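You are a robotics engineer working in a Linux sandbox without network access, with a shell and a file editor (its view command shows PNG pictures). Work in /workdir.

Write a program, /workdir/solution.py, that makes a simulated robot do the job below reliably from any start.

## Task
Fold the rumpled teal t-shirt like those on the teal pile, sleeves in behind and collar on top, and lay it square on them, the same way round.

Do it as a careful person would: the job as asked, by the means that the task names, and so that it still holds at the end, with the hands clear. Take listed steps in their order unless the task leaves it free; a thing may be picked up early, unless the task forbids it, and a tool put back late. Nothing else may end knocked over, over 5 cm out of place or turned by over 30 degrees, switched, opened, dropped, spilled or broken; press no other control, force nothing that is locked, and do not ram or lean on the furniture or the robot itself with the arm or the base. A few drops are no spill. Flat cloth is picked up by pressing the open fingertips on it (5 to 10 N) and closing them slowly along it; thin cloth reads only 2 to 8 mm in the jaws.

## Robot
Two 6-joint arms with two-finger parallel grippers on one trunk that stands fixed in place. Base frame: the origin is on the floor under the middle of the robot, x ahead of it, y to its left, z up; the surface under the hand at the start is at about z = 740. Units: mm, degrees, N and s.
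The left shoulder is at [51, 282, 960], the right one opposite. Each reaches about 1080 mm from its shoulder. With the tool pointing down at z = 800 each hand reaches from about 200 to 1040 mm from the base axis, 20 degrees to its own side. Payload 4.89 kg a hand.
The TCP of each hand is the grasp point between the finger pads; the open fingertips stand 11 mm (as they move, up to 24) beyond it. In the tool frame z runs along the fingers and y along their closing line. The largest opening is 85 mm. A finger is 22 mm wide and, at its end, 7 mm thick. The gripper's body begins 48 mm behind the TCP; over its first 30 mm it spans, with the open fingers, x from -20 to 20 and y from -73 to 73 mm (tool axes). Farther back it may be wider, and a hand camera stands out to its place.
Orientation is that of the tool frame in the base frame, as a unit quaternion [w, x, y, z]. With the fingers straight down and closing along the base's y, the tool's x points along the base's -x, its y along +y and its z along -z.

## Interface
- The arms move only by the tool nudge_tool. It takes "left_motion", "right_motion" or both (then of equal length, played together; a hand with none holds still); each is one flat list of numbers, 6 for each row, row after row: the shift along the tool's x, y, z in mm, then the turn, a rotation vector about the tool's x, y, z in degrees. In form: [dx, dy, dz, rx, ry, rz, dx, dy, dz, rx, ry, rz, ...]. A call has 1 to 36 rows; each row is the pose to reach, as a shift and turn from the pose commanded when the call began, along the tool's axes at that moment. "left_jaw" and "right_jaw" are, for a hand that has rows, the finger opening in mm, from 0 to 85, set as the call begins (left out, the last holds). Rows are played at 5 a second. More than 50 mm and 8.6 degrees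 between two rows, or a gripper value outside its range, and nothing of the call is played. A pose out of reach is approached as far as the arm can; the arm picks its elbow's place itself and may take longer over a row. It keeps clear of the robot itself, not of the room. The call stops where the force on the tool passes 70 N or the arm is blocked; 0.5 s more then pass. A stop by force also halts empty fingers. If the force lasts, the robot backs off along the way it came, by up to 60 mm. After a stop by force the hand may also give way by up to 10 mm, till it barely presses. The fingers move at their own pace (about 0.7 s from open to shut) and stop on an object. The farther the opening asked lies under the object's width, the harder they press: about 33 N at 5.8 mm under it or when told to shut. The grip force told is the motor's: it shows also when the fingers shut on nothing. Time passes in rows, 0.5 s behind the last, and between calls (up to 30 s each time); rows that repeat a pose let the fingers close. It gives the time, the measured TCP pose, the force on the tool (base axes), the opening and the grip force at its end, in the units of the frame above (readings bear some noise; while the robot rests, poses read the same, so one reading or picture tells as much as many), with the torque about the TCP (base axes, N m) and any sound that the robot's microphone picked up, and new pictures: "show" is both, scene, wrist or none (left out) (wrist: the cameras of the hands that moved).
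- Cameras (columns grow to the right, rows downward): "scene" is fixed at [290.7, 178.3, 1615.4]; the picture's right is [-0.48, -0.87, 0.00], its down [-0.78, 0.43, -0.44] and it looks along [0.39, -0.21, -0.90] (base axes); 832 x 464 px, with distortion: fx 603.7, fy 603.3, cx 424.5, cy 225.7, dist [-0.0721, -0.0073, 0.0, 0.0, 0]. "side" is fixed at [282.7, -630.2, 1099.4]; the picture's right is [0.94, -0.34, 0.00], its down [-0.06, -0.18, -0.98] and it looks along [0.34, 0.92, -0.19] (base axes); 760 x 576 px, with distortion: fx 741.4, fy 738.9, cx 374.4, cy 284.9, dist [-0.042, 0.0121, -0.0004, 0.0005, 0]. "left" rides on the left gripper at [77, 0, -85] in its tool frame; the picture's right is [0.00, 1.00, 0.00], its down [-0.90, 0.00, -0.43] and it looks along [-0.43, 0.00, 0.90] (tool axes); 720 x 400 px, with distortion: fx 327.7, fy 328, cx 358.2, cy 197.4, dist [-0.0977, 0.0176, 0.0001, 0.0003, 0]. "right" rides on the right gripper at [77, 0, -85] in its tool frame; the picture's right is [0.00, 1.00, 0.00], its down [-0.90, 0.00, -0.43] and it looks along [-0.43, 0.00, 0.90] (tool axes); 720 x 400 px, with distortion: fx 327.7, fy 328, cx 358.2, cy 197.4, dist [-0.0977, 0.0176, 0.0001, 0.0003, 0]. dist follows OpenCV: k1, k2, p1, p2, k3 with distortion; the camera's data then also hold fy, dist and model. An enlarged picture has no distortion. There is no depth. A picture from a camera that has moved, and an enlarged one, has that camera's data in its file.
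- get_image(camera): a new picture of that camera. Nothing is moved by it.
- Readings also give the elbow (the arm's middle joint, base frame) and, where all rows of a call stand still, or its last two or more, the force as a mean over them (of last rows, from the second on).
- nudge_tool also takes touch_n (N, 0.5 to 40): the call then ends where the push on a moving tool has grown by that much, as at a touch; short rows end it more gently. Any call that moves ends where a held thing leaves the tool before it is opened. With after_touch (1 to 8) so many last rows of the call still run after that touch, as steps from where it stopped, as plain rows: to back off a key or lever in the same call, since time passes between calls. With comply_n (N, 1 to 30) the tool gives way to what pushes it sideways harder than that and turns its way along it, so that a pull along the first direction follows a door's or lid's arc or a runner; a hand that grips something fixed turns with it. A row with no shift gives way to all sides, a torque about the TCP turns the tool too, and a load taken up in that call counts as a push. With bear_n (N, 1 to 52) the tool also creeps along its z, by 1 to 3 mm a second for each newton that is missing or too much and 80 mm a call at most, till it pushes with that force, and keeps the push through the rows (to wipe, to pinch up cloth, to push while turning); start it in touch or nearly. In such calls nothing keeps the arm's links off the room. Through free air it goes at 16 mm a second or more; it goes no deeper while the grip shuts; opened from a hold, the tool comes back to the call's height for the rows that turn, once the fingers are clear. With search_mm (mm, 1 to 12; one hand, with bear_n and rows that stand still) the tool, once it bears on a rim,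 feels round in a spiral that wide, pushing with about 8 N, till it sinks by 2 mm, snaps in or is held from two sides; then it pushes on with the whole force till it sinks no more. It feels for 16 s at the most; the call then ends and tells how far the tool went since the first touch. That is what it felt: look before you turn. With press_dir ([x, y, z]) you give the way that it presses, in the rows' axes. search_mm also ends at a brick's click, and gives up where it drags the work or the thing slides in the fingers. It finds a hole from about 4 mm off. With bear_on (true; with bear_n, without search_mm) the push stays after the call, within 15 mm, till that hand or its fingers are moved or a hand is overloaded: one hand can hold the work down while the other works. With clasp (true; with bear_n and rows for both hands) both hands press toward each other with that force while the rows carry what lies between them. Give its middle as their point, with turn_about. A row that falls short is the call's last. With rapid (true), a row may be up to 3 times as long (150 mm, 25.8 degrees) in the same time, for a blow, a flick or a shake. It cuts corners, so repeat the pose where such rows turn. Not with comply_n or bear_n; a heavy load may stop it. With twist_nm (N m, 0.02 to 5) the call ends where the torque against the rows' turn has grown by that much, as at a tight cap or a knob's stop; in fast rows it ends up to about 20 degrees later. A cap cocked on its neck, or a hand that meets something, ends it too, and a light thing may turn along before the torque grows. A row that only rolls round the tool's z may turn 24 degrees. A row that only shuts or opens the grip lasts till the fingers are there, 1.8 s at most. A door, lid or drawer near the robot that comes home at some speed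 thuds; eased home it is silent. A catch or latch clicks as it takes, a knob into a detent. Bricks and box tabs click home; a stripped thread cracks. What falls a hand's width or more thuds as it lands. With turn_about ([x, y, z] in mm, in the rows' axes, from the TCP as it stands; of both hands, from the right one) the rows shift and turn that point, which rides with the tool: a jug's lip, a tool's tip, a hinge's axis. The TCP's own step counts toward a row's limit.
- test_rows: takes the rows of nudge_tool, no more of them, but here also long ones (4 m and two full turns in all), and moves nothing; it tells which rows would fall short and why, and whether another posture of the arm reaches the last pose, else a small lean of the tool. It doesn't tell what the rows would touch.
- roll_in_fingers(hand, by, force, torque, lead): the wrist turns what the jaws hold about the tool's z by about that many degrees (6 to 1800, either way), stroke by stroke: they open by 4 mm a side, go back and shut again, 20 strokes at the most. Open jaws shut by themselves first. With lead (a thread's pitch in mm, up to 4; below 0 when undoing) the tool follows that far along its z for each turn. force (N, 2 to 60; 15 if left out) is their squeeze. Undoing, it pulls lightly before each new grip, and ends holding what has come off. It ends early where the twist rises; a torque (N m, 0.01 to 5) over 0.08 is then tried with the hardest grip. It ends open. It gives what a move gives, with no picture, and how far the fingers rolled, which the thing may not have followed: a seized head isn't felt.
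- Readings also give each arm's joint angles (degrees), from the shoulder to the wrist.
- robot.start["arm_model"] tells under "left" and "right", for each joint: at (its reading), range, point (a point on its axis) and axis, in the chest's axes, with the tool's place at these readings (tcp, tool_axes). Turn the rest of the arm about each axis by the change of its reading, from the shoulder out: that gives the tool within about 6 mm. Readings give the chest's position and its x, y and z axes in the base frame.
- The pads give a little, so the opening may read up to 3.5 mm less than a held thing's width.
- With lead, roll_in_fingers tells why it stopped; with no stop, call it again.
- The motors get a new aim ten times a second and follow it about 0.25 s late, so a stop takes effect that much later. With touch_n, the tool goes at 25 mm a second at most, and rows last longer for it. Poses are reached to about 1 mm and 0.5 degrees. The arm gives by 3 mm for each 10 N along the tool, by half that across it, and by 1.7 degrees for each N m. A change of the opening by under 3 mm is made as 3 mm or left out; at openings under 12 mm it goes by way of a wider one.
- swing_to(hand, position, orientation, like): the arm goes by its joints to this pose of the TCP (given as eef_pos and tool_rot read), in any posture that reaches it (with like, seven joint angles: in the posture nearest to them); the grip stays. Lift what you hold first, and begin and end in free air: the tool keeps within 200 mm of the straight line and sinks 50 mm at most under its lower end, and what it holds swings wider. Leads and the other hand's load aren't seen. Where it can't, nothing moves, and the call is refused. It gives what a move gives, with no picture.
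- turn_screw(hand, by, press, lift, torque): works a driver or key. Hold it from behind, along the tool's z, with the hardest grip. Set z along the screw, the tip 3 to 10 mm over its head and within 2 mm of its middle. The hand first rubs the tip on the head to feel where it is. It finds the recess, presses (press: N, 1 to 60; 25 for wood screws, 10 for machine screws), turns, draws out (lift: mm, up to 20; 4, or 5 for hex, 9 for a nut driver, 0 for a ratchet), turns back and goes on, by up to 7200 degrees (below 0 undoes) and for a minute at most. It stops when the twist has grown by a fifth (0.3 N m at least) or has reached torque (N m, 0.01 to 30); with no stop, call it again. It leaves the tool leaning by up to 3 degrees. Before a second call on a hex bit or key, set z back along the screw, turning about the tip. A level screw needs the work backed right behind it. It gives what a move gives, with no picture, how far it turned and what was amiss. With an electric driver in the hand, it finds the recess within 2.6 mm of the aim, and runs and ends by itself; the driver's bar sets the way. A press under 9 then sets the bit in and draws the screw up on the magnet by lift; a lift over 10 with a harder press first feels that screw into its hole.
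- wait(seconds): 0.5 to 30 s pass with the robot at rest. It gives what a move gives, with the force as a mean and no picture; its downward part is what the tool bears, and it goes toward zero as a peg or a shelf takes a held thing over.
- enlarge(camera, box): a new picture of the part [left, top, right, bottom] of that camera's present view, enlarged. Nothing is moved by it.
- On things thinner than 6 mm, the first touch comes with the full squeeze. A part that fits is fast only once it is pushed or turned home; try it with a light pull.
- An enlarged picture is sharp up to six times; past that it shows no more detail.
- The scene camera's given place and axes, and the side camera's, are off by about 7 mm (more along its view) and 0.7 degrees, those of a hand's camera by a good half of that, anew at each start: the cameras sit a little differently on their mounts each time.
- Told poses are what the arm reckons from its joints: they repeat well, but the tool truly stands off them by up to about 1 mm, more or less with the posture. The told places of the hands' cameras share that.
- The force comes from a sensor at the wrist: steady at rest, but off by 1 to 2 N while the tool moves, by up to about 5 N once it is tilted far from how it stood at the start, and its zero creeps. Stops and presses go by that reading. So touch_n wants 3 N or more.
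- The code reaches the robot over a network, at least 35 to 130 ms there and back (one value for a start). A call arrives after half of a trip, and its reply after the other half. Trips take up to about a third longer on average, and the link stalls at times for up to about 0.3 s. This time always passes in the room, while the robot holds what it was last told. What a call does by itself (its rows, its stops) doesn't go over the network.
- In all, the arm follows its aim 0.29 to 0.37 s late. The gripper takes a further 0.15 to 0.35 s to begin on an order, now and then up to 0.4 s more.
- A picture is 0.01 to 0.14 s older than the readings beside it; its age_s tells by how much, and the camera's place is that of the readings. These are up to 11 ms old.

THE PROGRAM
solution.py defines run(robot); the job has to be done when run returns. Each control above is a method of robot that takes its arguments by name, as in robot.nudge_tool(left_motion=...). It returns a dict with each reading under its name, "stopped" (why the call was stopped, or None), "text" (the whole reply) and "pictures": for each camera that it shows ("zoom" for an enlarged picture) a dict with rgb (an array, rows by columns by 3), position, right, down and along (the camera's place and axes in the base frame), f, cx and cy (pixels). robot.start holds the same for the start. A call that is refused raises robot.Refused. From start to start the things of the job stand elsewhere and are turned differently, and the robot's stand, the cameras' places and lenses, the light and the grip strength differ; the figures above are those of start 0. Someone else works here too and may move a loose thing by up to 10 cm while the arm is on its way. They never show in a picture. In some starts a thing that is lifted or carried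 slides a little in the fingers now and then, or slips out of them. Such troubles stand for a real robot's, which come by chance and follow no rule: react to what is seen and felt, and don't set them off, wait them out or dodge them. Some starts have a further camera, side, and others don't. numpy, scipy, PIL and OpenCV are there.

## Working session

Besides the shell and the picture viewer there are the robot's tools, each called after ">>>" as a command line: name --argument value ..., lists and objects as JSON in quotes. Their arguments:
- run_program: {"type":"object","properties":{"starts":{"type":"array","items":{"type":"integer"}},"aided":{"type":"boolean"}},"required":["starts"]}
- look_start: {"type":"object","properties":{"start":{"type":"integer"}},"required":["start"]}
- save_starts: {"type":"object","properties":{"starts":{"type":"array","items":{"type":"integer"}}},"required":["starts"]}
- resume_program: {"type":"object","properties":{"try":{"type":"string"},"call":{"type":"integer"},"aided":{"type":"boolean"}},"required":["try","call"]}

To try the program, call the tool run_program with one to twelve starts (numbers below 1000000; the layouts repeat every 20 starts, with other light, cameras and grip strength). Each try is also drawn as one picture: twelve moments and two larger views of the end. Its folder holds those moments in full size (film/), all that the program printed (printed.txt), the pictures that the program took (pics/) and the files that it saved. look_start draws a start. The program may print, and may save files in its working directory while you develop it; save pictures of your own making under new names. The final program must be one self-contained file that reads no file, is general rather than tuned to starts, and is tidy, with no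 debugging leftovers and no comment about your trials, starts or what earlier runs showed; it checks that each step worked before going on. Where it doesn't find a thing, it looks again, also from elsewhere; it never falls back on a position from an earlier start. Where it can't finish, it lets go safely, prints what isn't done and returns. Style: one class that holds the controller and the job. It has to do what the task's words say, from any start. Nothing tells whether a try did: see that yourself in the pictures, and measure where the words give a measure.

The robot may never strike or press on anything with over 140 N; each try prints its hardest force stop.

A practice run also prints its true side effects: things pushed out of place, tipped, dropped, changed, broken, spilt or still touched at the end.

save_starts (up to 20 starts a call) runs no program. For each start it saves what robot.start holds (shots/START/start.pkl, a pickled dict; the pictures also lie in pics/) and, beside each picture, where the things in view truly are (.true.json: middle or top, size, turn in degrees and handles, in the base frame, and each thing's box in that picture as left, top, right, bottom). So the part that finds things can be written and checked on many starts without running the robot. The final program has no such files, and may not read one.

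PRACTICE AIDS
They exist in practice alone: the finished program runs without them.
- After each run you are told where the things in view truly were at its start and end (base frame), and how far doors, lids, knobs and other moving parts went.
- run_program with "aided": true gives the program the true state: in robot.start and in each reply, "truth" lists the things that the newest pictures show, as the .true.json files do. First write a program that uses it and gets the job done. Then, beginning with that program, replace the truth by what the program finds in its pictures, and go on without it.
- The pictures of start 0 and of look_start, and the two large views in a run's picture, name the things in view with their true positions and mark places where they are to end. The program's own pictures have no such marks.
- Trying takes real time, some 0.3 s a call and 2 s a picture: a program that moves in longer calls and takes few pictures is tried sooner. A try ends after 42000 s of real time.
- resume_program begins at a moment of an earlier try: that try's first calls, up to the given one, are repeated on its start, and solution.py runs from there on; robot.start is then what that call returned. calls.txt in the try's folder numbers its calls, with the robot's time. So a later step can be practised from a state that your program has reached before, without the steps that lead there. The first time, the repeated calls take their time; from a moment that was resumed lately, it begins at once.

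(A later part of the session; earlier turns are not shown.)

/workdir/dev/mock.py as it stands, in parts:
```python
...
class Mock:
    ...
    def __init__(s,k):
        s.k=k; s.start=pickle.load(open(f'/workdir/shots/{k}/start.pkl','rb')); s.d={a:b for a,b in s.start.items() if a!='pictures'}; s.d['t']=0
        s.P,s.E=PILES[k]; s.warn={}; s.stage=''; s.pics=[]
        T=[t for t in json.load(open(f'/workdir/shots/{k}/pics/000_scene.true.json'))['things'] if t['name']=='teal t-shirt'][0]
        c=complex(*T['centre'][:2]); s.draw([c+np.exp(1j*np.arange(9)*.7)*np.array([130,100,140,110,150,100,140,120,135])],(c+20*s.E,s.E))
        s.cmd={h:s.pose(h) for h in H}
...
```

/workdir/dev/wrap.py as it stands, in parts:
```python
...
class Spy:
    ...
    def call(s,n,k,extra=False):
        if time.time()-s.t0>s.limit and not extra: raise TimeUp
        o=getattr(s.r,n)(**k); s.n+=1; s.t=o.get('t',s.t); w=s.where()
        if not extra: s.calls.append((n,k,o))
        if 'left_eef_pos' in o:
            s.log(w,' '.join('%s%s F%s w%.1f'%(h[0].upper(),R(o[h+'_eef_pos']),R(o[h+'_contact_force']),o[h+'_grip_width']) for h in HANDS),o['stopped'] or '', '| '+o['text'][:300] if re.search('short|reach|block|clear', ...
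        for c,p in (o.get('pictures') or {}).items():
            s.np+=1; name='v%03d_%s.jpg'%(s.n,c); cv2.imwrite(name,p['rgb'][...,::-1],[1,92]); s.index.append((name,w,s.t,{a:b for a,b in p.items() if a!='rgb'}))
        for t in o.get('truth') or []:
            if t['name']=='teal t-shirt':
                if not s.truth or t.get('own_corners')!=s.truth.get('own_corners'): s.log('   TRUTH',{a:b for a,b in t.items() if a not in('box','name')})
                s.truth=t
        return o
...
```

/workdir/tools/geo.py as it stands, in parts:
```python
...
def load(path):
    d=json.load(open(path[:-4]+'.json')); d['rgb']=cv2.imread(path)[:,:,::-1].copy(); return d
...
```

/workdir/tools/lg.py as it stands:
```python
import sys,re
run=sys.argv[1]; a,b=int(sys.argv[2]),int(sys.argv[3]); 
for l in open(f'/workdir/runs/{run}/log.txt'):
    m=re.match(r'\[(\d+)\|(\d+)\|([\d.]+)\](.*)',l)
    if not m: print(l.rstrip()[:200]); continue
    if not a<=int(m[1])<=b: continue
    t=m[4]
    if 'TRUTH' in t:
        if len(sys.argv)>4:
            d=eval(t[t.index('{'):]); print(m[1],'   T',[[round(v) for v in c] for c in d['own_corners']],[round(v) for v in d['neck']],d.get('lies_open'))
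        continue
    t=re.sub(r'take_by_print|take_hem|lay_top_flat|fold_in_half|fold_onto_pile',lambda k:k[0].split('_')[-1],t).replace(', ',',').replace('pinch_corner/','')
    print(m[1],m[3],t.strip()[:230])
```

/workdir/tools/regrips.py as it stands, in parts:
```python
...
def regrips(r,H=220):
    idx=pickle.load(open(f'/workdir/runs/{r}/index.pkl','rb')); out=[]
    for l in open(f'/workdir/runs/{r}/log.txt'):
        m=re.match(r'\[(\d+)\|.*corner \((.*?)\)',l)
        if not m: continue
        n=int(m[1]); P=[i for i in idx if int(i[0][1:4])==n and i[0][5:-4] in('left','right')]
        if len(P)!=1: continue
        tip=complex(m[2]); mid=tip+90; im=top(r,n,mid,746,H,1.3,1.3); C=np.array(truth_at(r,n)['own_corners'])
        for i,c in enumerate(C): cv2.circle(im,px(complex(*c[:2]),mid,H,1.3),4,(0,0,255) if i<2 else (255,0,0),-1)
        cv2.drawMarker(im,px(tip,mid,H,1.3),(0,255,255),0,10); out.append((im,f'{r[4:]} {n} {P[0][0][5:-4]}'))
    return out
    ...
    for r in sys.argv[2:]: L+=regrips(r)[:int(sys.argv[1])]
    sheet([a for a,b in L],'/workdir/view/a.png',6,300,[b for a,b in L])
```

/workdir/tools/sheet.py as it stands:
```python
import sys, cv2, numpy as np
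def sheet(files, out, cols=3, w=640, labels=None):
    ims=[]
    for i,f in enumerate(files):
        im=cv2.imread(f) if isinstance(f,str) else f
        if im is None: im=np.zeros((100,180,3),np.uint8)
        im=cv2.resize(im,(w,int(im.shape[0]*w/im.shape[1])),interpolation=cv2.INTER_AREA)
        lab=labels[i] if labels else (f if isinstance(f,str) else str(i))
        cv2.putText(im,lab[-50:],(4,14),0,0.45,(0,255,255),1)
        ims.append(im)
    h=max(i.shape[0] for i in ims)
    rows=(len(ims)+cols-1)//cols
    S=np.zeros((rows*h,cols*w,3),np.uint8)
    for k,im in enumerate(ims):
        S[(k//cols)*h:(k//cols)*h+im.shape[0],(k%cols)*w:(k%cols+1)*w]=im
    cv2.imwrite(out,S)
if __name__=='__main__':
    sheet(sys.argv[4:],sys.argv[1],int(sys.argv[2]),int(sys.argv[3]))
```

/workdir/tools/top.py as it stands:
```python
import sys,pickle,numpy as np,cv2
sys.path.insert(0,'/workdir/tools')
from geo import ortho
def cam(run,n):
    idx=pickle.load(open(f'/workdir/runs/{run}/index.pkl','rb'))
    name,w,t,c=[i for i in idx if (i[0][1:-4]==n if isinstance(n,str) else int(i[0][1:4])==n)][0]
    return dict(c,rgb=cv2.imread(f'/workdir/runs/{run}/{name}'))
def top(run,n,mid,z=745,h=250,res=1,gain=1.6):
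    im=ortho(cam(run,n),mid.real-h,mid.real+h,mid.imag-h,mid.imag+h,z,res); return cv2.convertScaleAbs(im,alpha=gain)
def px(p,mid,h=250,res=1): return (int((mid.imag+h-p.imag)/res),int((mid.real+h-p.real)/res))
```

```bash
cd /workdir; python3 tools/lg.py 008_start19 0 34 | cut -c1-170; grep -E '^\[(3|10|17|20|24|33|47|61)\|' runs/008_start0/log.txt | cut -c1-60; python3 - <<'E'
import pickle
for i in pickle.load(open('/workdir/runs/008_start19/index.pkl','rb'))[:16]: print(i[:3])
E
```

```text
1 2.2 survey L[300,336,1340] F[0,0,0] w85.1 R[300,-252,1340] F[0,0,0] w85.1
2 3.8 survey L[500,338,1340] F[0,0,0] w85.1 R[501,-251,1340] F[0,0,0] w85.1
3 5.4 survey L[560,336,1340] F[0,-1,0] w85.1 R[560,-250,1340] F[-1,0,1] w85.1
4 7.5 survey/measure_pile/look L[577,388,1274] F[0,0,0] w85.1 R[390,-361,1160] F[0,0,0] w85.1
6 10.2 survey/feel_height L[735,144,806] F[0,0,0] w0.0 R[390,-359,1160] F[0,0,-1] w85.1
7 13.3 survey/feel_height L[736,143,765] F[0,0,2] w0.0 R[390,-360,1160] F[0,0,0] w85.1 stopped in row 12 (left hand): the force on the tool changed by as much as was aske
8 14.5 survey/feel_height L[736,145,939] F[0,0,0] w0.0 R[390,-360,1160] F[0,0,0] w85.1
9 16.2 survey/feel_height L[541,382,867] F[0,0,0] w0.0 R[390,-360,1161] F[0,0,0] w85.1
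10 20.5 survey/feel_height L[541,382,803] F[0,-1,1] w0.0 R[390,-360,1161] F[0,0,0] w85.1 stopped in row 18 (left hand): the force on the tool changed by as much as was as
11 21.6 survey/feel_height L[541,381,941] F[0,-1,0] w0.0 R[390,-360,1161] F[0,0,0] w85.1
12 23.6 survey/adjust_eye/measure_pile/look L[575,384,1275] F[0,0,0] w0.0 R[390,-360,1160] F[-1,0,-1] w85.1
14 26.1 survey/adjust_eye/look L[644,320,1275] F[0,0,0] w0.0 R[390,-360,1160] F[0,0,0] w85.1
15 26.1 match (561+378j) 2.0 0.99
15 26.1 survey 740.6 38.1 {'middle': np.complex128(647.03+385.3j),'heading': np.complex128(1+0.03j),'length': np.float64(358.0),'width': np.float64(282.0),'lettering': np
15 26.1 plan (580-28j) -90
16 29.0 print/look L[574,34,1276] F[0,0,0] w0.0 R[390,-360,1161] F[0,0,0] w85.1
17 29.0 print (727-14j) True
18 30.7 print L[391,360,1159] F[0,0,0] w0.0 R[390,-359,1161] F[-1,0,0] w85.1
19 32.7 print L[392,360,1160] F[0,-1,0] w0.0 R[734,-10,955] F[0,-1,0] w50.4
19 32.7 print (729-6j) True
20 33.7 print/pinch L[391,360,1160] F[0,0,0] w0.0 R[730,-6,892] F[0,0,0] w50.4
21 36.8 print/pinch L[391,360,1160] F[0,0,0] w0.0 R[731,-6,769] F[0,1,18] w51.5
22 37.8 print/pinch/shift L[391,360,1160] F[0,0,0] w0.0 R[730,-6,770] F[1,1,12] w50.8
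23 40.2 print/pinch/shift L[391,360,1160] F[0,-1,0] w0.0 R[732,-7,774] F[1,-2,17] w8.7
24 42.7 print L[391,361,1160] F[0,0,0] w0.0 R[583,198,1454] F[0,0,0] w7.1
27 46.4 print L[566,122,1056] F[0,0,0] w40.0 R[584,-315,878] F[0,0,1] w7.1
29 46.4 corner (566-37j) -107
30 48.7 print/pinch L[561,-58,833] F[1,0,0] w40.0 R[584,-315,878] F[0,0,0] w7.1
31 50.1 print/pinch L[562,-58,768] F[0,1,9] w40.5 R[584,-315,878] F[0,0,0] w7.1
32 51.6 print/pinch/shift L[561,-59,769] F[-2,0,13] w0.0 R[584,-315,878] F[0,0,0] w7.1
32 51.6 plan (676-76j) 0
33 54.8 hem L[457,71,1296] F[0,0,0] w0.0 R[457,-221,1300] F[0,0,-2] w6.9
[3|19|4.9] survey L[498, 256, 1340] F[1, 0, -3] w85.3 R[560,
[10|67|20.5] survey/feel_height L[542, 376, 801] F[0, -1, 4]
[17|100|28.8]    print (763-63j) True
[20|118|34.5] take_by_print/pinch L[390, 360, 1161] F[0, 0, 
[24|1152|44.5] take_by_print L[390, 360, 1161] F[0, -1, 0] w
[24|1152|44.5]    TRUTH {'centre': [581.0, 240.0, 1212.0], '
[33|2391|59.2] take_hem L[456, 94, 1291] F[0, -2, 0] w3.7 R[
[33|2391|59.2]    TRUTH {'centre': [452.0, -115.0, 1145.0], 
[47|3588|76.8] take_hem L[458, 151, 1296] F[0, -1, -1] w3.7 
[47|3588|76.8]    TRUTH {'centre': [453.0, -158.0, 1152.0], 
[61|5096|100.4] take_hem L[459, 133, 1297] F[0, -1, 0] w2.4 
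[61|5096|100.4]    TRUTH {'centre': [455.0, -116.0, 1172.0],
('v001_right.jpg', 'survey', 2.2)
('v001_left.jpg', 'survey', 2.2)
('v002_right.jpg', 'survey', 3.8)
('v002_left.jpg', 'survey', 3.8)
('v003_right.jpg', 'survey', 5.4)
('v003_left.jpg', 'survey', 5.4)
('v005_left.jpg', 'survey/measure_pile/look', 7.5)
('v013_left.jpg', 'survey/adjust_eye/measure_pile/look', 23.6)
('v015_left.jpg', 'survey/adjust_eye/look', 26.1)
('v017_left.jpg', 'take_by_print/look', 29.0)
('v019_right.jpg', 'take_by_print', 32.7)
('v025_side.jpg', 'take_by_print', 42.7)
('v026_scene.jpg', 'take_by_print', 42.7)
('v027_right.jpg', 'take_by_print', 46.4)
('v027_left.jpg', 'take_by_print', 46.4)
('v028_side.jpg', 'take_by_print', 46.4)
```

```bash
cd /workdir; ls runs/005_start0 runs/006_start5 | head -40; cut -c1-100 runs/006_start5/log.txt | head -40; for r in 0 19 16; do grep -oE '^\[[0-9]+\|[0-9]+\|[0-9.]+\]' runs/008_start$r/log.txt | uniq | awk -F'[][|]' '{if($4-t>8){printf "%d:%.0f ",$4,($3-r)/($4-t); t=$4;r=$3}}'; echo; done
```

```text
runs/005_start0:
calls.txt
film
film.png
pics
printed.txt
solution.py

runs/006_start5:
calls.txt
film
film.png
pics
printed.txt
solution.py
9:4 20:3 28:4 37:30 48:99 59:85 67:64 76:72 85:60 96:69 106:63 116:56 125:59 135:60 
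10:4 20:4 29:4 37:43 46:95 54:109 63:57 72:24 80:88 89:68 99:66 107:53 116:47 124:45 136:26 146:52 157:15 167:53 178:27 
10:4 20:4 29:4 37:25 46:114 55:97 64:88 73:79 82:78 90:72 98:59 108:49 116:49 125:24 134:50 144:19 156:47 165:24 cut: runs/006_start5/log.txt: No such file or directory
```

```bash
cd /workdir; cat > /tmp/h.py <<'E'
import sys,json,numpy as np,cv2
sys.path.insert(0,'/workdir/tools')
from top import *
from sheet import sheet
ims=[]
for k in (0,19,5):
    T=[t for t in json.load(open(f'/workdir/shots/{k}/pics/000_scene.true.json'))['things'] if t['name']=='teal t-shirt'][0]
    c=complex(*T['centre'][:2])
    im=top(f'008_start{k}',17,c,742,200,0.7,2.0)
    for i,p in enumerate(T['own_corners']+[T['neck']]):
        q=px(complex(*p[:2]),c,200,0.7); cv2.circle(im,q,4,(0,0,255),1); cv2.putText(im,str(i),(q[0]+5,q[1]),0,.5,(0,0,255),1)
    ims.append(im)
sheet(ims,'/workdir/view/a.png',3,570)
E
python3 /tmp/h.py
```

```text
(no output)
```

View /workdir/view/a.png

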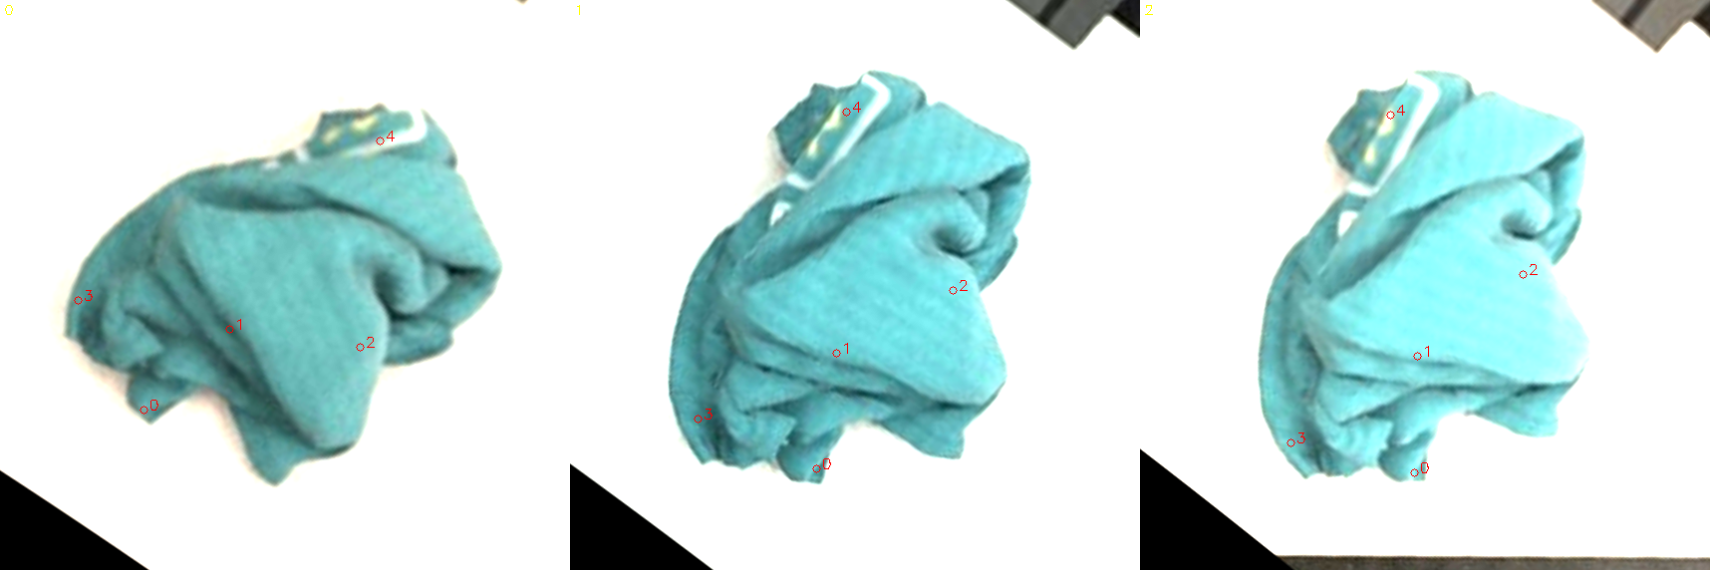

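```bash
cd /workdir; grep -n "touch_n\|def " dev/batch1.py dev/lib0.py | head -60; ls runs/004_start5; for r in 5 7 8; do echo == $r; cut -c1-170 runs/004_start$r/log.txt | grep -v "teal t-shirt" | tail -n 22; done
```

```text
dev/batch1.py:7:def run(robot):
dev/batch1.py:13:    def guarded(*a,**kw):
dev/batch1.py:19:def job(b,robot,V):
dev/batch1.py:22:    def truth():
dev/batch1.py:28:    def pinch(h,p,yaw,extra={}):
dev/batch1.py:34:    def side(h,p):
dev/batch1.py:36:    def airgrab(h,p):
dev/batch1.py:44:        b.go({'left':((600,330,780),DOWN)},touch_n=10,step=10,hold=0); b.jaw({'left':0},n=3); print(b.last['text'])
dev/batch1.py:47:        b.go({'left':((800,200,740),DOWN)},touch_n=8,step=5); b.jaw({'left':0},n=3)
dev/batch1.py:50:            b.go({'left':((800,200,740),DOWN)},touch_n=8,step=5); b.jaw({'left':w},n=3)
dev/lib0.py:6:def rz(a): return Rot.from_euler('z',a,degrees=True).as_matrix()
dev/lib0.py:7:def frame(z,x):
dev/lib0.py:11:    def __init__(s,robot):
dev/lib0.py:13:    def log(s,*a): print('[%.0f|%.1f]'%(time.time()-s.t0,s.last['t']),*a,flush=True)
dev/lib0.py:14:    def pose(s,h):
dev/lib0.py:17:    def state(s):
dev/lib0.py:20:    def play(s,paths,jaws={},**kw):
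dev/lib0.py:35:    def go(s,*ways,step=45,turn=7.5,jaws={},hold=0,**kw):
dev/lib0.py:49:    def jaw(s,jaws,n=5,**kw):
dev/lib0.py:51:    def pic(s,c):
dev/lib0.py:58:def arm(h,p,R):
dev/lib0.py:65:def orient(h,p,tilt=0,yaw=0,az=None):
dev/lib0.py:70:def fit(h,p,yaw=0,lo=0,az=None):
calls.txt
film
film.png
pics
printed.txt
solution.py
== 5
== 7
== 8cut: runs/004_start5/log.txt: No such file or directory
cut: runs/004_start7/log.txt: No such file or directory
cut: runs/004_start8/log.txt: No such file or directory
```

```bash
cd /workdir; sed -n 1,140p dev/batch1.py | cut -c1-220; for r in 5 8; do echo == $r; cut -c1-150 runs/004_start$r/printed.txt | grep -v "teal t-shirt" | tail -n 14; done; tail -n 5 runs/005_start0/calls.txt | cut -c1-100; tail -n 3 runs/006_start5/calls.txt | cut -c1-100
```

```text
import sys, os, re
sys.path.insert(0,'/workdir/dev')
from lib0 import *
class Late(Exception): pass
VAR={0:dict(),5:dict(w=25),7:dict(bear=True,w=50),8:dict(yaw=90),9:dict(top=True),18:dict(step=45),19:dict(yaw=90,w=25,top=True),
     20:dict(air=True),25:dict(air=True,w=60),27:dict(step=130,w=30),28:dict(yaw=90,w=60,probe=True),29:dict(top=True,w=50,sleeve=True)}
def run(robot):
    k=int(re.findall(r'\d+',os.getcwd())[-1]); V=dict(w=40,bear=False,yaw=0,top=False,step=85,air=False,probe=False,sleeve=False); V.update(VAR[k])
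    f='/workdir/dev/t0'
    if not os.path.exists(f): open(f,'w').write(str(time.time()))
    t0=float(open(f).read()); print('begun after',time.time()-t0,V)
    b=Bot(robot); play=b.play
    def guarded(*a,**kw):
        if time.time()-t0>4500: raise Late()
        return play(*a,**kw)
    b.play=guarded
    try: job(b,robot,V)
    except Late: print('late')
def job(b,robot,V):
    S=dict(step=V['step'],turn=V['step']/6,rapid=V['step']>48); F=dict(step=110,turn=18,rapid=True)
    state={}
    def truth():
        for t in b.last.get('truth',[]):
            if t['name']=='teal t-shirt': state.update(t)
        b.log('T',state['own_corners'],state['neck'],state['lies_open'])
        return np.array(state['own_corners'])
    truth()
    def pinch(h,p,yaw,extra={}):
        w=V['w']; z=740+{25:24,30:23.5,40:23,50:21.5,60:19.5}[w]
        P=fit(h,(p[0],p[1],z),yaw); up=(P[0]+[0,0,70],P[1])
        b.go({h:up,**extra},{h:(P[0]+[0,0,12],P[1])},{h:P},jaws={h:w},hold=1,show='both',**F)
        if V['bear']: b.jaw({h:0},n=4,bear_n=6,show='both')
        else: b.jaw({h:0},n=4,show='both')
    def side(h,p):
        d=np.array(p)-BASE[h]; return orient(h,p,55,np.degrees(np.arctan2(d[1],d[0])))
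    def airgrab(h,p):
        p=np.array(p,float); R=side(h,p); back=R[:,2]*[1,1,0]
        b.go({h:(p-back*200,R)},jaws={h:85},show='both',**F)
        C=truth(); p=C[np.argmin(np.linalg.norm(C-p,axis=1))]+[0,0,15]
        b.go({h:(p+back*8,R)},show='both')
        b.jaw({h:0},n=4,show='both')
    if V['probe']:
        b.go({'left':((600,330,830),DOWN)},jaws={'left':0})
        b.go({'left':((600,330,780),DOWN)},touch_n=10,step=10,hold=0); b.jaw({'left':0},n=3); print(b.last['text'])
        p=b.pose('left')[0]; b.go({'left':(p+[-20,0,0],DOWN)},step=5,show='both'); print(b.last['truth'])
        b.go({'left':((800,200,860),DOWN)},{'left':((800,200,775),DOWN)})
        b.go({'left':((800,200,740),DOWN)},touch_n=8,step=5); b.jaw({'left':0},n=3)
        for w in (20,40,60,85):
            b.go({'left':((800,200,775),DOWN)},jaws={'left':w},hold=3)
            b.go({'left':((800,200,740),DOWN)},touch_n=8,step=5); b.jaw({'left':w},n=3)
        b.go({'left':((800,200,1000),DOWN)})
    L0=(430,330,1050); lookL=(np.array(L0,float),orient('left',L0,45,-45,az=-50))
    R0=(430,-420,1050); lookR=(np.array(R0,float),orient('right',R0,45,45,az=50))
    g=np.array(state['centre'] if V['top'] else state['neck'],float); g[2]=800 if V['top'] else 772
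    b.go({'right':((g[0],g[1],900),DOWN),'left':lookL},jaws={'right':45})
    b.go({'right':(g,DOWN)}); b.jaw({'right':0},n=4)
    if V['air']:
        b.go({'right':fit('right',(g[0],g[1],1000))},{'right':fit('right',(600,-60,1520),30,60)},hold=3,show='both',**S); C=truth(); b.pic('side'); b.pic('left')
        airgrab('left',C[2+np.argmin(np.linalg.norm(C[2:,:2]-[60,420],axis=1))])
        b.go({'right':fit('right',(600,-250,1400),0,20),'left':fit('left',(600,50,1400),-30,55)},**S)
        b.go({'right':fit('right',(450,-420,1300),0,10)},jaws={'right':85},step=40)
        b.go({'left':fit('left',(600,0,1730),-30,90),'right':lookR},hold=4,show='both',**S); C=truth(); b.pic('side')
        p=b.pose('left')[0]; i=2+np.argmin(C[2:,2]); ell=np.linalg.norm(C[i]-p)
        airgrab('right',C[i])
        b.go({'right':fit('right',(560,-60-ell*.48,1520),30,60),'left':fit('left',(560,-60+ell*.48,1520),-30,60)},hold=3,show='both',**S); truth(); b.pic('side')
        b.go({'right':fit('right',(330,-60-ell*.48,1150),30,20),'left':fit('left',(330,-60+ell*.48,1150),-30,20)},
             {'right':fit('right',(960,-60-ell*.48,830),0,20),'left':fit('left',(960,-60+ell*.48,830),0,20)},show='both',**S); truth(); b.pic('side')
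        b.jaw({'left':60,'right':60},n=3)
        b.go({'right':((600,-250,1150),DOWN),'left':((600,150,1150),DOWN)},show='both',**F); truth()
        b.go({'right':((500,-500,1150),DOWN),'left':((550,380,1150),DOWN)},show='both',**F); truth(); b.pic('side')
        return
    b.go({'right':fit('right',(g[0],g[1],1000))},{'right':fit('right',(600,60,1560),30,60)},hold=2,show='both',**S); C=truth(); b.pic('left'); b.pic('side')
    low=C[:,2].min()-25; z=1560-(low-740)
    b.go({'right':fit('right',(600,60,z),30,30)},{'right':fit('right',(560,-260,z-280),0,10),'left':((540,200,1020),DOWN)},show='both',**S); C=truth()
    i=np.argmax(C[:,1]-3*(C[:,2]-740)); pinch('left',C[i]+[0,-22,0],V['yaw']*-1)
    p=b.pose('left')[0]
    b.go({'right':fit('right',(560,-150,1000)),'left':(p+[0,0,150],None)},**S)
    b.go({'right':(b.pose('right')[0]+[0,0,1],None)},{'right':((500,-380,1100),DOWN)},jaws={'right':70},step=45)
    b.go({'left':fit('left',(600,0,1200),0,20),'right':lookR},{'left':fit('left',(600,-120,1700),-35,80)},hold=3,show='both',**S); C=truth(); b.pic('side')
    p=b.pose('left')[0]; j=np.argmin(C[:,2]); ell=np.linalg.norm(C[j]-p); z=min(1700,740+ell+25); b.log('held',i,'lowest',j,'length',ell)
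    b.go({'left':fit('left',(600,-120,z),-35,70)},{'left':fit('left',(580,200,z-280),-20,30),'right':((540,-260,1020),DOWN)},show='both',**S); C=truth()
    j=np.argmin(C[:,1]+3*(C[:,2]-740)); pinch('right',C[j]+[0,22,0],V['yaw'])
    e=(ell-20)*.48
    b.go({'right':fit('right',(600,-60-e,1380),0,20),'left':fit('left',(600,-60+e,1380),0,30,az=20)},hold=3,show='both',**S); truth(); b.pic('side')
    b.go({'right':fit('right',(480,-60-e,1250),0,20),'left':fit('left',(480,-60+e,1250),0,30,az=20)},
         {'right':fit('right',(950,-60-e,880),0,20),'left':fit('left',(950,-60+e,880),0,20)},show='both',**S); truth(); b.pic('side')
    robot.enlarge(camera='scene',box=[0,0,416,464]); robot.enlarge(camera='scene',box=[416,0,832,464])
== 5
[1174|20.0] l p[613.3, -7.8, 766.6] F[-1.6, 1.8, 9.5] w1.6 r p[563.1, -260.3, 1045.3] F[0.0, 0.3, -0.3] w7.6 stop=None
[1304|22.1] l p[613.4, -7.5, 913.4] F[-0.2, 0.0, -0.7] w1.6 r p[561.0, -150.8, 1000.7] F[-0.3, -0.2, -0.6] w7.6 stop=None
[1450|25.2] l p[613.7, -7.9, 913.4] F[-0.3, 0.1, -0.2] w1.6 r p[498.6, -379.6, 1099.8] F[-0.2, 0.2, 0.5] w70.7 stop=None
[1640|29.8] l p[602.6, -121.0, 1699.6] F[3.2, 1.3, -1.8] w1.1 r p[430.9, -419.2, 1050.1] F[-0.4, 0.4, 0.7] w70.7 stop=None
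[1640|29.8] T [[626.0, -130.0, 1709.0], [564.0, -132.0, 1254.0], [601.0, -178.0, 925.0], [593.0, -125.0, 1181.0]] [523.0, -180.0, 1029.0] 0.07
[1646|29.8] held 0 lowest 2 length 776.6960280573088
[1744|32.8] l p[580.0, 200.9, 1261.8] F[0.8, 0.0, -0.4] w1.1 r p[539.8, -260.4, 1019.9] F[0.3, 0.3, 0.3] w70.7 stop=None
[1744|32.8] T [[603.0, 203.0, 1244.0], [537.0, 239.0, 781.0], [602.0, -137.0, 741.0], [570.0, 143.0, 741.0]] [549.0, -130.0, 742.0] 0.19
[1836|34.8] l p[579.9, 200.9, 1262.0] F[0.9, 0.3, -0.4] w1.1 r p[603.8, -112.5, 772.2] F[-2.1, -1.4, 16.4] w25.1 stop=None
[1989|37.0] l p[579.9, 201.0, 1262.0] F[0.8, 0.4, -0.3] w1.1 r p[604.3, -112.5, 771.3] F[0.0, -1.1, 13.6] w0.0 stop=None
[2061|38.4] l p[587.2, 235.4, 1301.7] F[0.9, 0.2, -0.8] w1.1 r p[604.3, -218.0, 970.3] F[-0.3, 0.1, 0.5] w0.0 stop=stopped in row 4 (right hand): the 
[2061|38.4] T [[608.0, 241.0, 1284.0], [545.0, 262.0, 817.0], [600.0, -70.0, 741.0], [574.0, 224.0, 747.0]] [547.0, -55.0, 742.0] 0.18
[2220|42.2] l p[950.1, 304.0, 879.7] F[-0.1, 0.2, 0.1] w1.1 r p[950.0, -422.7, 881.0] F[-0.8, -0.1, 0.8] w0.0 stop=None
[2220|42.2] T [[966.0, 313.0, 859.0], [555.0, 286.0, 800.0], [600.0, -63.0, 741.0], [569.0, 212.0, 741.0]] [547.0, -48.0, 742.0] 0.31
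== 8
[1183|19.5] l p[497.7, 51.6, 768.9] F[-0.1, -0.4, 14.4] w4.0 r p[559.9, -260.1, 1048.9] F[-0.6, 0.3, -1.1] w5.6 stop=None
[1298|21.5] l p[498.5, 49.1, 912.7] F[-0.4, 0.4, -0.5] w4.0 r p[560.3, -151.1, 998.9] F[-0.1, 0.4, -0.5] w5.6 stop=None
[1455|24.4] l p[498.4, 48.8, 912.5] F[0.0, 0.2, 0.1] w4.0 r p[501.2, -379.2, 1100.7] F[0.1, 0.0, -0.3] w70.4 stop=None
[1682|29.2] l p[598.9, -117.7, 1700.3] F[-1.1, 2.4, -3.8] w3.6 r p[430.1, -420.2, 1050.0] F[-2.2, 0.6, -0.7] w70.4 stop=None
[1682|29.2] T [[672.0, -66.0, 1312.0], [618.0, -147.0, 1681.0], [572.0, -158.0, 1235.0], [616.0, -115.0, 1007.0]] [573.0, -218.0, 1104.0] 0.09
[1686|29.2] held 1 lowest 3 length 693.5161065180822
[1834|32.6] l p[581.9, 201.1, 1178.2] F[-0.6, 0.4, -2.1] w3.6 r p[538.2, -259.4, 1021.0] F[0.0, 0.3, -0.1] w70.4 stop=None
[1834|32.6] T [[567.0, 237.0, 748.0], [573.0, 201.0, 1140.0], [584.0, -3.0, 755.0], [626.0, -75.0, 741.0]] [550.0, -156.0, 744.0] 0.18
[1956|34.9] l p[581.3, 200.5, 1178.5] F[-0.6, 0.5, -2.3] w3.6 r p[628.5, -52.6, 770.3] F[-1.0, -2.2, 16.5] w41.6 stop=None
[2436|41.2] l p[581.1, 200.6, 1178.5] F[-0.6, 0.6, -2.2] w3.6 r p[628.5, -52.3, 771.7] F[-1.0, -0.6, 19.4] w6.4 stop=None
[2609|44.2] l p[599.3, 250.5, 1381.6] F[-0.6, -37.3, -2.2] w6.4 r p[606.4, -370.6, 1372.2] F[-0.9, 36.8, -1.2] w6.0 stop=None
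[2609|44.2] T [[609.0, 4.0, 1060.0], [591.0, 250.0, 1342.0], [603.0, -137.0, 1120.0], [649.0, -379.0, 1070.0]] [593.0, -349.0, 1211.0] 0.13
[2726|47.2] l p[950.1, 280.9, 883.9] F[-0.6, -47.7, -0.1] w2.4 r p[947.7, -396.4, 881.3] F[-1.4, 47.9, 0.2] w7.2 stop=None
[2726|47.2] T [[829.0, 4.0, 742.0], [930.0, 253.0, 830.0], [806.0, -146.0, 749.0], [785.0, -415.0, 744.0]] [875.0, -371.0, 765.0] 0.3
3 2.9 s get_image
4 3.0 s get_image
5 3.1 s get_image
6 3.3 s get_image
7 3.6 s get_image
5 3.9 s get_image
6 4.0 s get_image
7 4.1 s get_image
```

```bash
cd /workdir; for r in 0 7 9 18 19 20 25 27 28 29; do echo == $r; cut -c1-150 runs/004_start$r/printed.txt | grep -v "teal t-shirt" | grep -E "held|T \[| l p" | tail -n 4; done; ls runs/004_start18/pics | tail -n 12
```

```text
== 0
[2268|43.3] l p[600.4, 277.2, 1380.2] F[0.8, -2.2, -2.3] w6.1 r p[601.8, -395.4, 1374.9] F[0.6, 4.1, -1.7] w2.7 stop=None
[2268|43.3] T [[626.0, 285.0, 1344.0], [602.0, 26.0, 1061.0], [608.0, -403.0, 1336.0], [621.0, -116.0, 1061.0]] [585.0, -354.0, 1333.0] 0.14
[2396|46.4] l p[948.1, 279.4, 881.5] F[0.2, -2.0, -1.1] w6.1 r p[947.7, -400.3, 880.3] F[0.6, 2.1, -0.3] w2.7 stop=None
[2396|46.4] T [[968.0, 279.0, 841.0], [754.0, 23.0, 742.0], [954.0, -408.0, 840.0], [798.0, -113.0, 741.0]] [929.0, -358.0, 842.0] 0.28
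== 7
[2276|42.0] l p[599.7, 270.1, 1380.4] F[-0.2, -6.7, -0.6] w4.8 r p[601.5, -388.8, 1377.2] F[-0.1, 6.6, -0.7] w4.0 stop=None
[2276|42.0] T [[620.0, 276.0, 1355.0], [618.0, 46.0, 1099.0], [618.0, -386.0, 1312.0], [649.0, -83.0, 1046.0]] [640.0, -383.0, 1245.0] 0.19
[2417|44.9] l p[952.2, 276.2, 883.6] F[0.4, -5.1, 1.3] w4.8 r p[949.0, -391.8, 882.0] F[0.2, 6.6, 0.1] w4.4 stop=None
[2417|44.9] T [[969.0, 276.0, 855.0], [815.0, 51.0, 742.0], [962.0, -390.0, 816.0], [843.0, -80.0, 741.0]] [952.0, -386.0, 757.0] 0.3
== 9
[2574|47.7] l p[599.3, 267.2, 1380.4] F[-0.8, -11.2, -0.1] w3.5 r p[604.4, -383.9, 1375.5] F[0.3, 11.3, -0.4] w5.1 stop=None
[2574|47.7] T [[607.0, -143.0, 1041.0], [621.0, -403.0, 1327.0], [688.0, -405.0, 1244.0], [614.0, 280.0, 1356.0]] [662.0, -55.0, 1201.0] 0.21
[2675|50.6] l p[950.6, 273.6, 882.2] F[-1.5, -15.2, 1.4] w3.5 r p[950.7, -395.4, 882.5] F[0.8, 15.3, 0.7] w5.1 stop=None
[2675|50.6] T [[782.0, -164.0, 742.0], [969.0, -414.0, 833.0], [1034.0, -412.0, 749.0], [962.0, 280.0, 853.0]] [972.0, -60.0, 742.0] 0.31
== 18
[2760|51.2] l p[598.6, 287.1, 1369.5] F[1.2, 0.4, -2.2] w3.5 r p[606.2, -391.2, 1325.8] F[-0.1, 0.9, 0.1] w0.0 stop=stopped in row 15 (right hand): th
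[2760|51.2] T [[619.0, 292.0, 1349.0], [518.0, 355.0, 926.0], [600.0, 179.0, 741.0], [589.0, 280.0, 818.0]] [692.0, 176.0, 746.0] 0.13
[2927|56.5] l p[950.2, 294.9, 880.8] F[0.5, 0.6, -0.6] w3.5 r p[948.3, -415.3, 880.2] F[-1.0, 0.8, 0.2] w0.0 stop=None
[2927|56.5] T [[967.0, 295.0, 856.0], [582.0, 281.0, 862.0], [600.0, 178.0, 741.0], [605.0, 269.0, 803.0]] [694.0, 176.0, 742.0] 0.21
== 19
[2722|48.9] l p[601.7, 198.5, 1379.9] F[0.4, -1.2, -0.9] w2.3 r p[600.8, -318.9, 1375.6] F[-0.1, 1.1, -0.1] w2.3 stop=None
[2722|48.9] T [[606.0, -119.0, 949.0], [601.0, -316.0, 1306.0], [700.0, 10.0, 1020.0], [605.0, 186.0, 1143.0]] [572.0, 242.0, 1209.0] 0.15
[2829|53.0] l p[950.0, 198.0, 880.3] F[0.1, -1.1, 0.5] w2.3 r p[950.8, -321.1, 880.9] F[-0.1, 0.7, 0.7] w2.1 stop=None
[2829|53.0] T [[614.0, -132.0, 753.0], [945.0, -321.0, 817.0], [851.0, 2.0, 741.0], [822.0, 209.0, 759.0]] [877.0, 268.0, 749.0] 0.44
== 20
[2270|47.3] l p[602.7, 148.7, 1150.5] F[0.0, 0.2, 0.7] w60.4 r p[601.6, -249.0, 1151.9] F[0.0, 0.1, -0.3] w60.8 stop=None
[2270|47.3] T [[656.0, 145.0, 741.0], [583.0, -292.0, 742.0], [1019.0, -399.0, 750.0], [981.0, 259.0, 755.0]] [927.0, -67.0, 742.0] 0.72
[2277|49.6] l p[548.4, 379.9, 1150.2] F[0.6, 0.2, 0.4] w60.4 r p[499.9, -499.7, 1149.5] F[0.2, 0.6, 0.1] w60.8 stop=None
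[2277|49.6] T [[656.0, 145.0, 741.0], [583.0, -292.0, 742.0], [1019.0, -399.0, 750.0], [981.0, 259.0, 755.0]] [927.0, -67.0, 742.0] 0.72
== 25
[2126|43.4] l p[601.1, 150.5, 1149.9] F[-0.2, 0.8, -0.3] w60.5 r p[600.3, -247.6, 1149.2] F[0.0, 0.0, 0.2] w60.5 stop=None
[2126|43.4] T [[535.0, 239.0, 742.0], [473.0, -249.0, 747.0], [985.0, -368.0, 772.0], [994.0, 246.0, 754.0]] [1066.0, -66.0, 742.0] 0.79
[2133|45.6] l p[549.6, 379.6, 1150.6] F[-0.3, -0.8, -0.1] w60.5 r p[501.4, -500.5, 1151.5] F[0.8, 0.1, 0.0] w60.8 stop=None
[2133|45.6] T [[535.0, 239.0, 742.0], [473.0, -249.0, 747.0], [985.0, -368.0, 772.0], [994.0, 246.0, 754.0]] [1066.0, -66.0, 742.0] 0.79
== 27
[2323|41.2] l p[588.7, 240.7, 1299.1] F[0.8, 0.3, -1.0] w2.8 r p[583.2, -241.9, 1047.6] F[-0.1, -0.4, -0.7] w0.0 stop=stopped in row 3 (right hand): t
[2323|41.2] T [[632.0, 268.0, 1272.0], [535.0, 315.0, 873.0], [573.0, 9.0, 741.0], [623.0, 150.0, 766.0]] [615.0, 24.0, 777.0] 0.16
[2426|43.7] l p[949.0, 288.9, 880.4] F[0.4, -0.5, -0.5] w2.8 r p[949.3, -408.8, 881.5] F[0.1, -0.8, -0.2] w0.0 stop=None
[2426|43.7] T [[965.0, 321.0, 837.0], [576.0, 262.0, 852.0], [573.0, 12.0, 741.0], [618.0, 161.0, 758.0]] [616.0, 30.0, 777.0] 0.24
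== 28
[2030|70.4] l p[601.0, 280.1, 1380.5] F[0.3, -4.0, -0.2] w3.6 r p[603.5, -397.4, 1372.3] F[0.8, 3.7, -0.7] w4.0 stop=None
[2030|70.4] T [[605.0, -45.0, 1099.0], [600.0, 283.0, 1356.0], [638.0, 62.0, 922.0], [591.0, -396.0, 1342.0]] [622.0, -294.0, 1038.0] 0.15
[2169|73.5] l p[947.5, 283.9, 880.5] F[-0.2, -3.8, 0.4] w3.6 r p[948.0, -407.8, 880.8] F[0.7, 3.5, 0.5] w4.0 stop=None
[2169|73.5] T [[792.0, -53.0, 746.0], [942.0, 281.0, 857.0], [623.0, 49.0, 741.0], [936.0, -406.0, 851.0]] [743.0, -311.0, 742.0] 0.49
== 29
[2373|44.6] l p[599.2, 266.2, 1379.7] F[-0.8, -0.8, -0.8] w3.8 r p[603.7, -380.5, 1377.2] F[1.0, 1.5, 0.0] w3.5 stop=None
[2373|44.6] T [[654.0, 211.0, 880.0], [592.0, -234.0, 833.0], [612.0, -381.0, 1353.0], [614.0, 271.0, 1358.0]] [636.0, -58.0, 1224.0] 0.12
[2536|48.5] l p[950.4, 267.4, 881.0] F[-0.7, -1.0, -0.5] w3.8 r p[950.4, -387.3, 880.8] F[1.3, 1.5, 0.1] w3.5 stop=None
[2536|48.5] T [[579.0, 223.0, 742.0], [623.0, -220.0, 742.0], [959.0, -388.0, 857.0], [962.0, 266.0, 857.0]] [979.0, -66.0, 742.0] 0.64
021_left.json
021_left.png
021_right.json
021_right.png
021_scene.json
021_scene.png
022_side.json
022_side.png
023_zoom.json
023_zoom.png
024_zoom.json
024_zoom.png
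```

```bash
cd /workdir; for r in 9 19 29; do echo == $r; cut -c1-150 runs/004_start$r/printed.txt | grep -v "teal t-shirt" | grep -E "held|T \[| l p" | head -n 12; done; ls runs/004_start29/pics/*.png | xargs -n1 basename | tr '\n' ' '
```

```text
== 9
[0|0.0] T [[564.0, 82.0, 742.0], [621.0, 22.0, 742.0], [607.0, -70.0, 741.0], [641.0, 128.0, 741.0]] [753.0, -84.0, 742.0] 0.14
[9|3.4] l p[429.6, 329.6, 1049.9] F[-0.4, -0.5, 0.4] w85.0 r p[653.0, -17.8, 900.2] F[-0.2, -0.3, -0.2] w45.2 stop=None
[103|4.6] l p[429.5, 329.7, 1050.0] F[-0.8, -0.8, 0.7] w85.0 r p[651.6, -17.4, 800.9] F[0.2, -0.3, 3.1] w45.2 stop=None
[819|10.9] l p[429.6, 329.7, 1049.9] F[-0.7, -0.9, 0.3] w85.0 r p[651.3, -17.4, 800.5] F[0.2, -0.4, 2.0] w8.2 stop=None
[996|14.0] l p[429.7, 329.8, 1049.9] F[-0.8, -0.8, 0.7] w85.0 r p[601.4, 59.2, 1559.7] F[1.4, -1.4, -0.9] w6.2 stop=None
[996|14.0] T [[568.0, 37.0, 1172.0], [622.0, 72.0, 1309.0], [616.0, 55.0, 1207.0], [549.0, 146.0, 1042.0]] [683.0, 33.0, 1153.0] 0.1
[1179|17.8] l p[540.0, 199.5, 1020.3] F[-0.4, 0.5, 0.4] w85.0 r p[560.9, -258.1, 1003.2] F[0.4, -0.2, -0.5] w5.9 stop=None
[1179|17.8] T [[518.0, -139.0, 742.0], [529.0, -259.0, 750.0], [582.0, -167.0, 741.0], [522.0, 89.0, 741.0]] [661.0, -23.0, 742.0] 0.23
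[1270|19.6] l p[521.8, 66.6, 764.9] F[-0.5, -0.5, 1.9] w41.0 r p[560.9, -258.4, 1003.2] F[0.2, -0.2, -0.3] w5.9 stop=None
[1588|26.1] l p[522.5, 66.8, 766.5] F[1.3, 0.3, 6.4] w4.3 r p[561.0, -258.1, 1003.2] F[0.5, 0.0, -0.3] w5.9 stop=None
[1655|27.4] l p[523.1, 66.2, 914.0] F[-0.1, 0.3, 0.0] w3.9 r p[559.5, -149.3, 1000.4] F[-0.4, -0.7, -0.1] w5.9 stop=None
[1801|30.4] l p[522.7, 66.5, 913.3] F[-0.6, 0.3, -0.4] w3.9 r p[499.7, -382.2, 1098.5] F[-0.2, 0.6, 0.1] w71.0 stop=None
== 19
[0|0.0] T [[495.0, 10.0, 742.0], [576.0, -4.0, 742.0], [620.0, -86.0, 741.0], [530.0, 93.0, 741.0]] [745.0, -11.0, 742.0] 0.14
[8|2.6] l p[429.7, 329.5, 1050.0] F[-0.3, -1.4, 1.0] w85.1 r p[624.0, -16.4, 900.2] F[-0.3, -0.5, 0.1] w45.3 stop=None
[125|3.9] l p[429.9, 329.4, 1050.1] F[0.1, -1.0, 1.0] w85.1 r p[624.0, -17.3, 800.7] F[-0.1, 0.2, 1.8] w45.3 stop=None
[476|6.9] l p[429.9, 329.3, 1050.1] F[-0.3, -1.1, 0.9] w85.1 r p[623.7, -17.5, 800.2] F[-0.1, -0.1, 1.5] w6.9 stop=None
[676|10.1] l p[430.0, 329.4, 1050.1] F[-0.1, -1.9, 0.3] w85.1 r p[600.1, 59.4, 1560.1] F[-0.4, 0.6, 0.2] w5.5 stop=None
[676|10.1] T [[634.0, 101.0, 1271.0], [656.0, 116.0, 1345.0], [676.0, 48.0, 1294.0], [639.0, 69.0, 1207.0]] [731.0, 83.0, 1238.0] 0.08
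[933|14.4] l p[539.9, 201.8, 1021.1] F[0.0, -0.5, -0.1] w85.1 r p[563.3, -260.4, 837.8] F[0.0, 0.2, 0.1] w5.5 stop=None
[933|14.4] T [[594.0, -20.0, 773.0], [607.0, -105.0, 742.0], [652.0, -56.0, 741.0], [597.0, 0.0, 741.0]] [699.0, 60.0, 746.0] 0.2
[1118|17.0] l p[596.3, -23.9, 771.9] F[-1.9, 2.2, 16.4] w26.0 r p[563.2, -260.1, 838.0] F[-0.3, 0.4, 0.7] w5.5 stop=None
[1632|23.4] l p[596.8, -24.5, 771.7] F[-1.6, -1.5, 15.4] w6.0 r p[563.1, -260.1, 838.0] F[-0.1, 0.3, 0.6] w5.5 stop=None
[1789|25.7] l p[596.4, -25.2, 914.6] F[0.1, 0.1, 0.3] w5.3 r p[560.8, -149.8, 999.4] F[-0.5, 0.1, -1.1] w5.5 stop=None
[1912|27.9] l p[596.4, -25.3, 914.7] F[-0.2, 0.1, -0.6] w5.3 r p[499.8, -380.2, 1100.3] F[0.2, 0.5, 0.0] w69.9 stop=None
== 29
[0|0.0] T [[564.0, 82.0, 742.0], [621.0, 22.0, 742.0], [607.0, -70.0, 741.0], [641.0, 128.0, 741.0]] [753.0, -84.0, 742.0] 0.14
[7|2.7] l p[429.9, 330.0, 1050.3] F[-0.1, 0.9, -0.8] w85.0 r p[652.5, -16.5, 899.7] F[0.4, -0.3, 0.5] w45.1 stop=None
[93|4.0] l p[429.9, 329.8, 1050.3] F[-0.4, 0.7, -0.8] w85.0 r p[652.0, -17.6, 801.0] F[0.7, 0.6, 3.4] w45.1 stop=None
[496|7.7] l p[429.9, 329.8, 1050.2] F[-0.2, 0.6, -0.9] w85.0 r p[651.8, -17.8, 801.0] F[0.3, -0.5, 1.7] w7.7 stop=None
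[719|11.1] l p[429.7, 329.9, 1050.3] F[-0.1, 0.7, -0.8] w85.0 r p[601.3, 58.8, 1558.8] F[1.6, -0.3, -0.5] w6.3 stop=None
[719|11.1] T [[599.0, 72.0, 1155.0], [644.0, 111.0, 1319.0], [638.0, 56.0, 1248.0], [578.0, 129.0, 1047.0]] [671.0, 21.0, 1203.0] 0.09
[906|14.2] l p[540.4, 200.0, 1019.4] F[-0.2, 0.7, 0.1] w85.0 r p[559.4, -259.2, 997.6] F[0.3, 0.2, -1.0] w6.3 stop=None
[906|14.2] T [[557.0, -151.0, 742.0], [554.0, -197.0, 766.0], [580.0, -196.0, 741.0], [522.0, 86.0, 741.0]] [667.0, -121.0, 741.0] 0.22
[1038|16.2] l p[522.0, 62.2, 763.4] F[0.2, 0.3, 1.9] w50.4 r p[559.7, -258.6, 998.0] F[1.0, 0.2, -0.8] w6.3 stop=None
[1251|19.3] l p[522.0, 61.8, 766.2] F[-0.1, 0.3, 10.0] w3.8 r p[559.5, -258.7, 998.1] F[1.0, -0.2, -0.5] w6.3 stop=None
[1375|21.3] l p[522.9, 61.2, 913.1] F[0.3, -0.4, -0.3] w3.8 r p[560.1, -151.9, 1000.5] F[0.2, 0.6, -0.5] w6.3 stop=None
[1518|24.5] l p[523.1, 60.2, 912.8] F[0.0, -0.1, -0.7] w3.8 r p[499.3, -377.7, 1101.2] F[0.8, 0.3, 0.3] w70.7 stop=None
000_left.png 000_right.png 000_scene.png 000_side.png 005_right.png 005_scene.png 006_left.png 007_side.png 008_left.png 008_right.png 008_scene.png 009_left.png 009_scene.png 010_left.png 010_scene.png 014_left.png 014_right.png 014_scene.png 015_side.png 016_left.png 016_right.png 016_scene.png 017_right.png 017_scene.png 018_right.png 018_scene.png 019_left.png 019_right.png 019_scene.png 020_side.png 021_left.png 021_right.png 021_scene.png 022_side.png 023_zoom.png 024_zoom.png 
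```

```bash
cd /workdir; cat > /tmp/h.py <<'E'
import sys,json,numpy as np,cv2
sys.path.insert(0,'/workdir/tools')
from sheet import sheet
from geo import *
ims=[]
import glob
for r in (20,25,29,28):
    f=sorted(glob.glob(f'/workdir/runs/004_start{r}/pics/*_scene.png'))[-1]
    ims.append(cv2.convertScaleAbs(cv2.imread(f),alpha=1.5))
    f=sorted(glob.glob(f'/workdir/runs/004_start{r}/pics/*_side.png'))[-2:]
    ims+= [cv2.convertScaleAbs(cv2.resize(cv2.imread(x),(612,464)),alpha=1.5) if 0 else cv2.convertScaleAbs(cv2.copyMakeBorder(cv2.resize(cv2.imread(x),(612,464)),0,0,110,110,0),alpha=1.5) for x in f]
sheet(ims,'/workdir/view/a.png',3,600)
E
python3 /tmp/h.py
```

```text
(no output)
```

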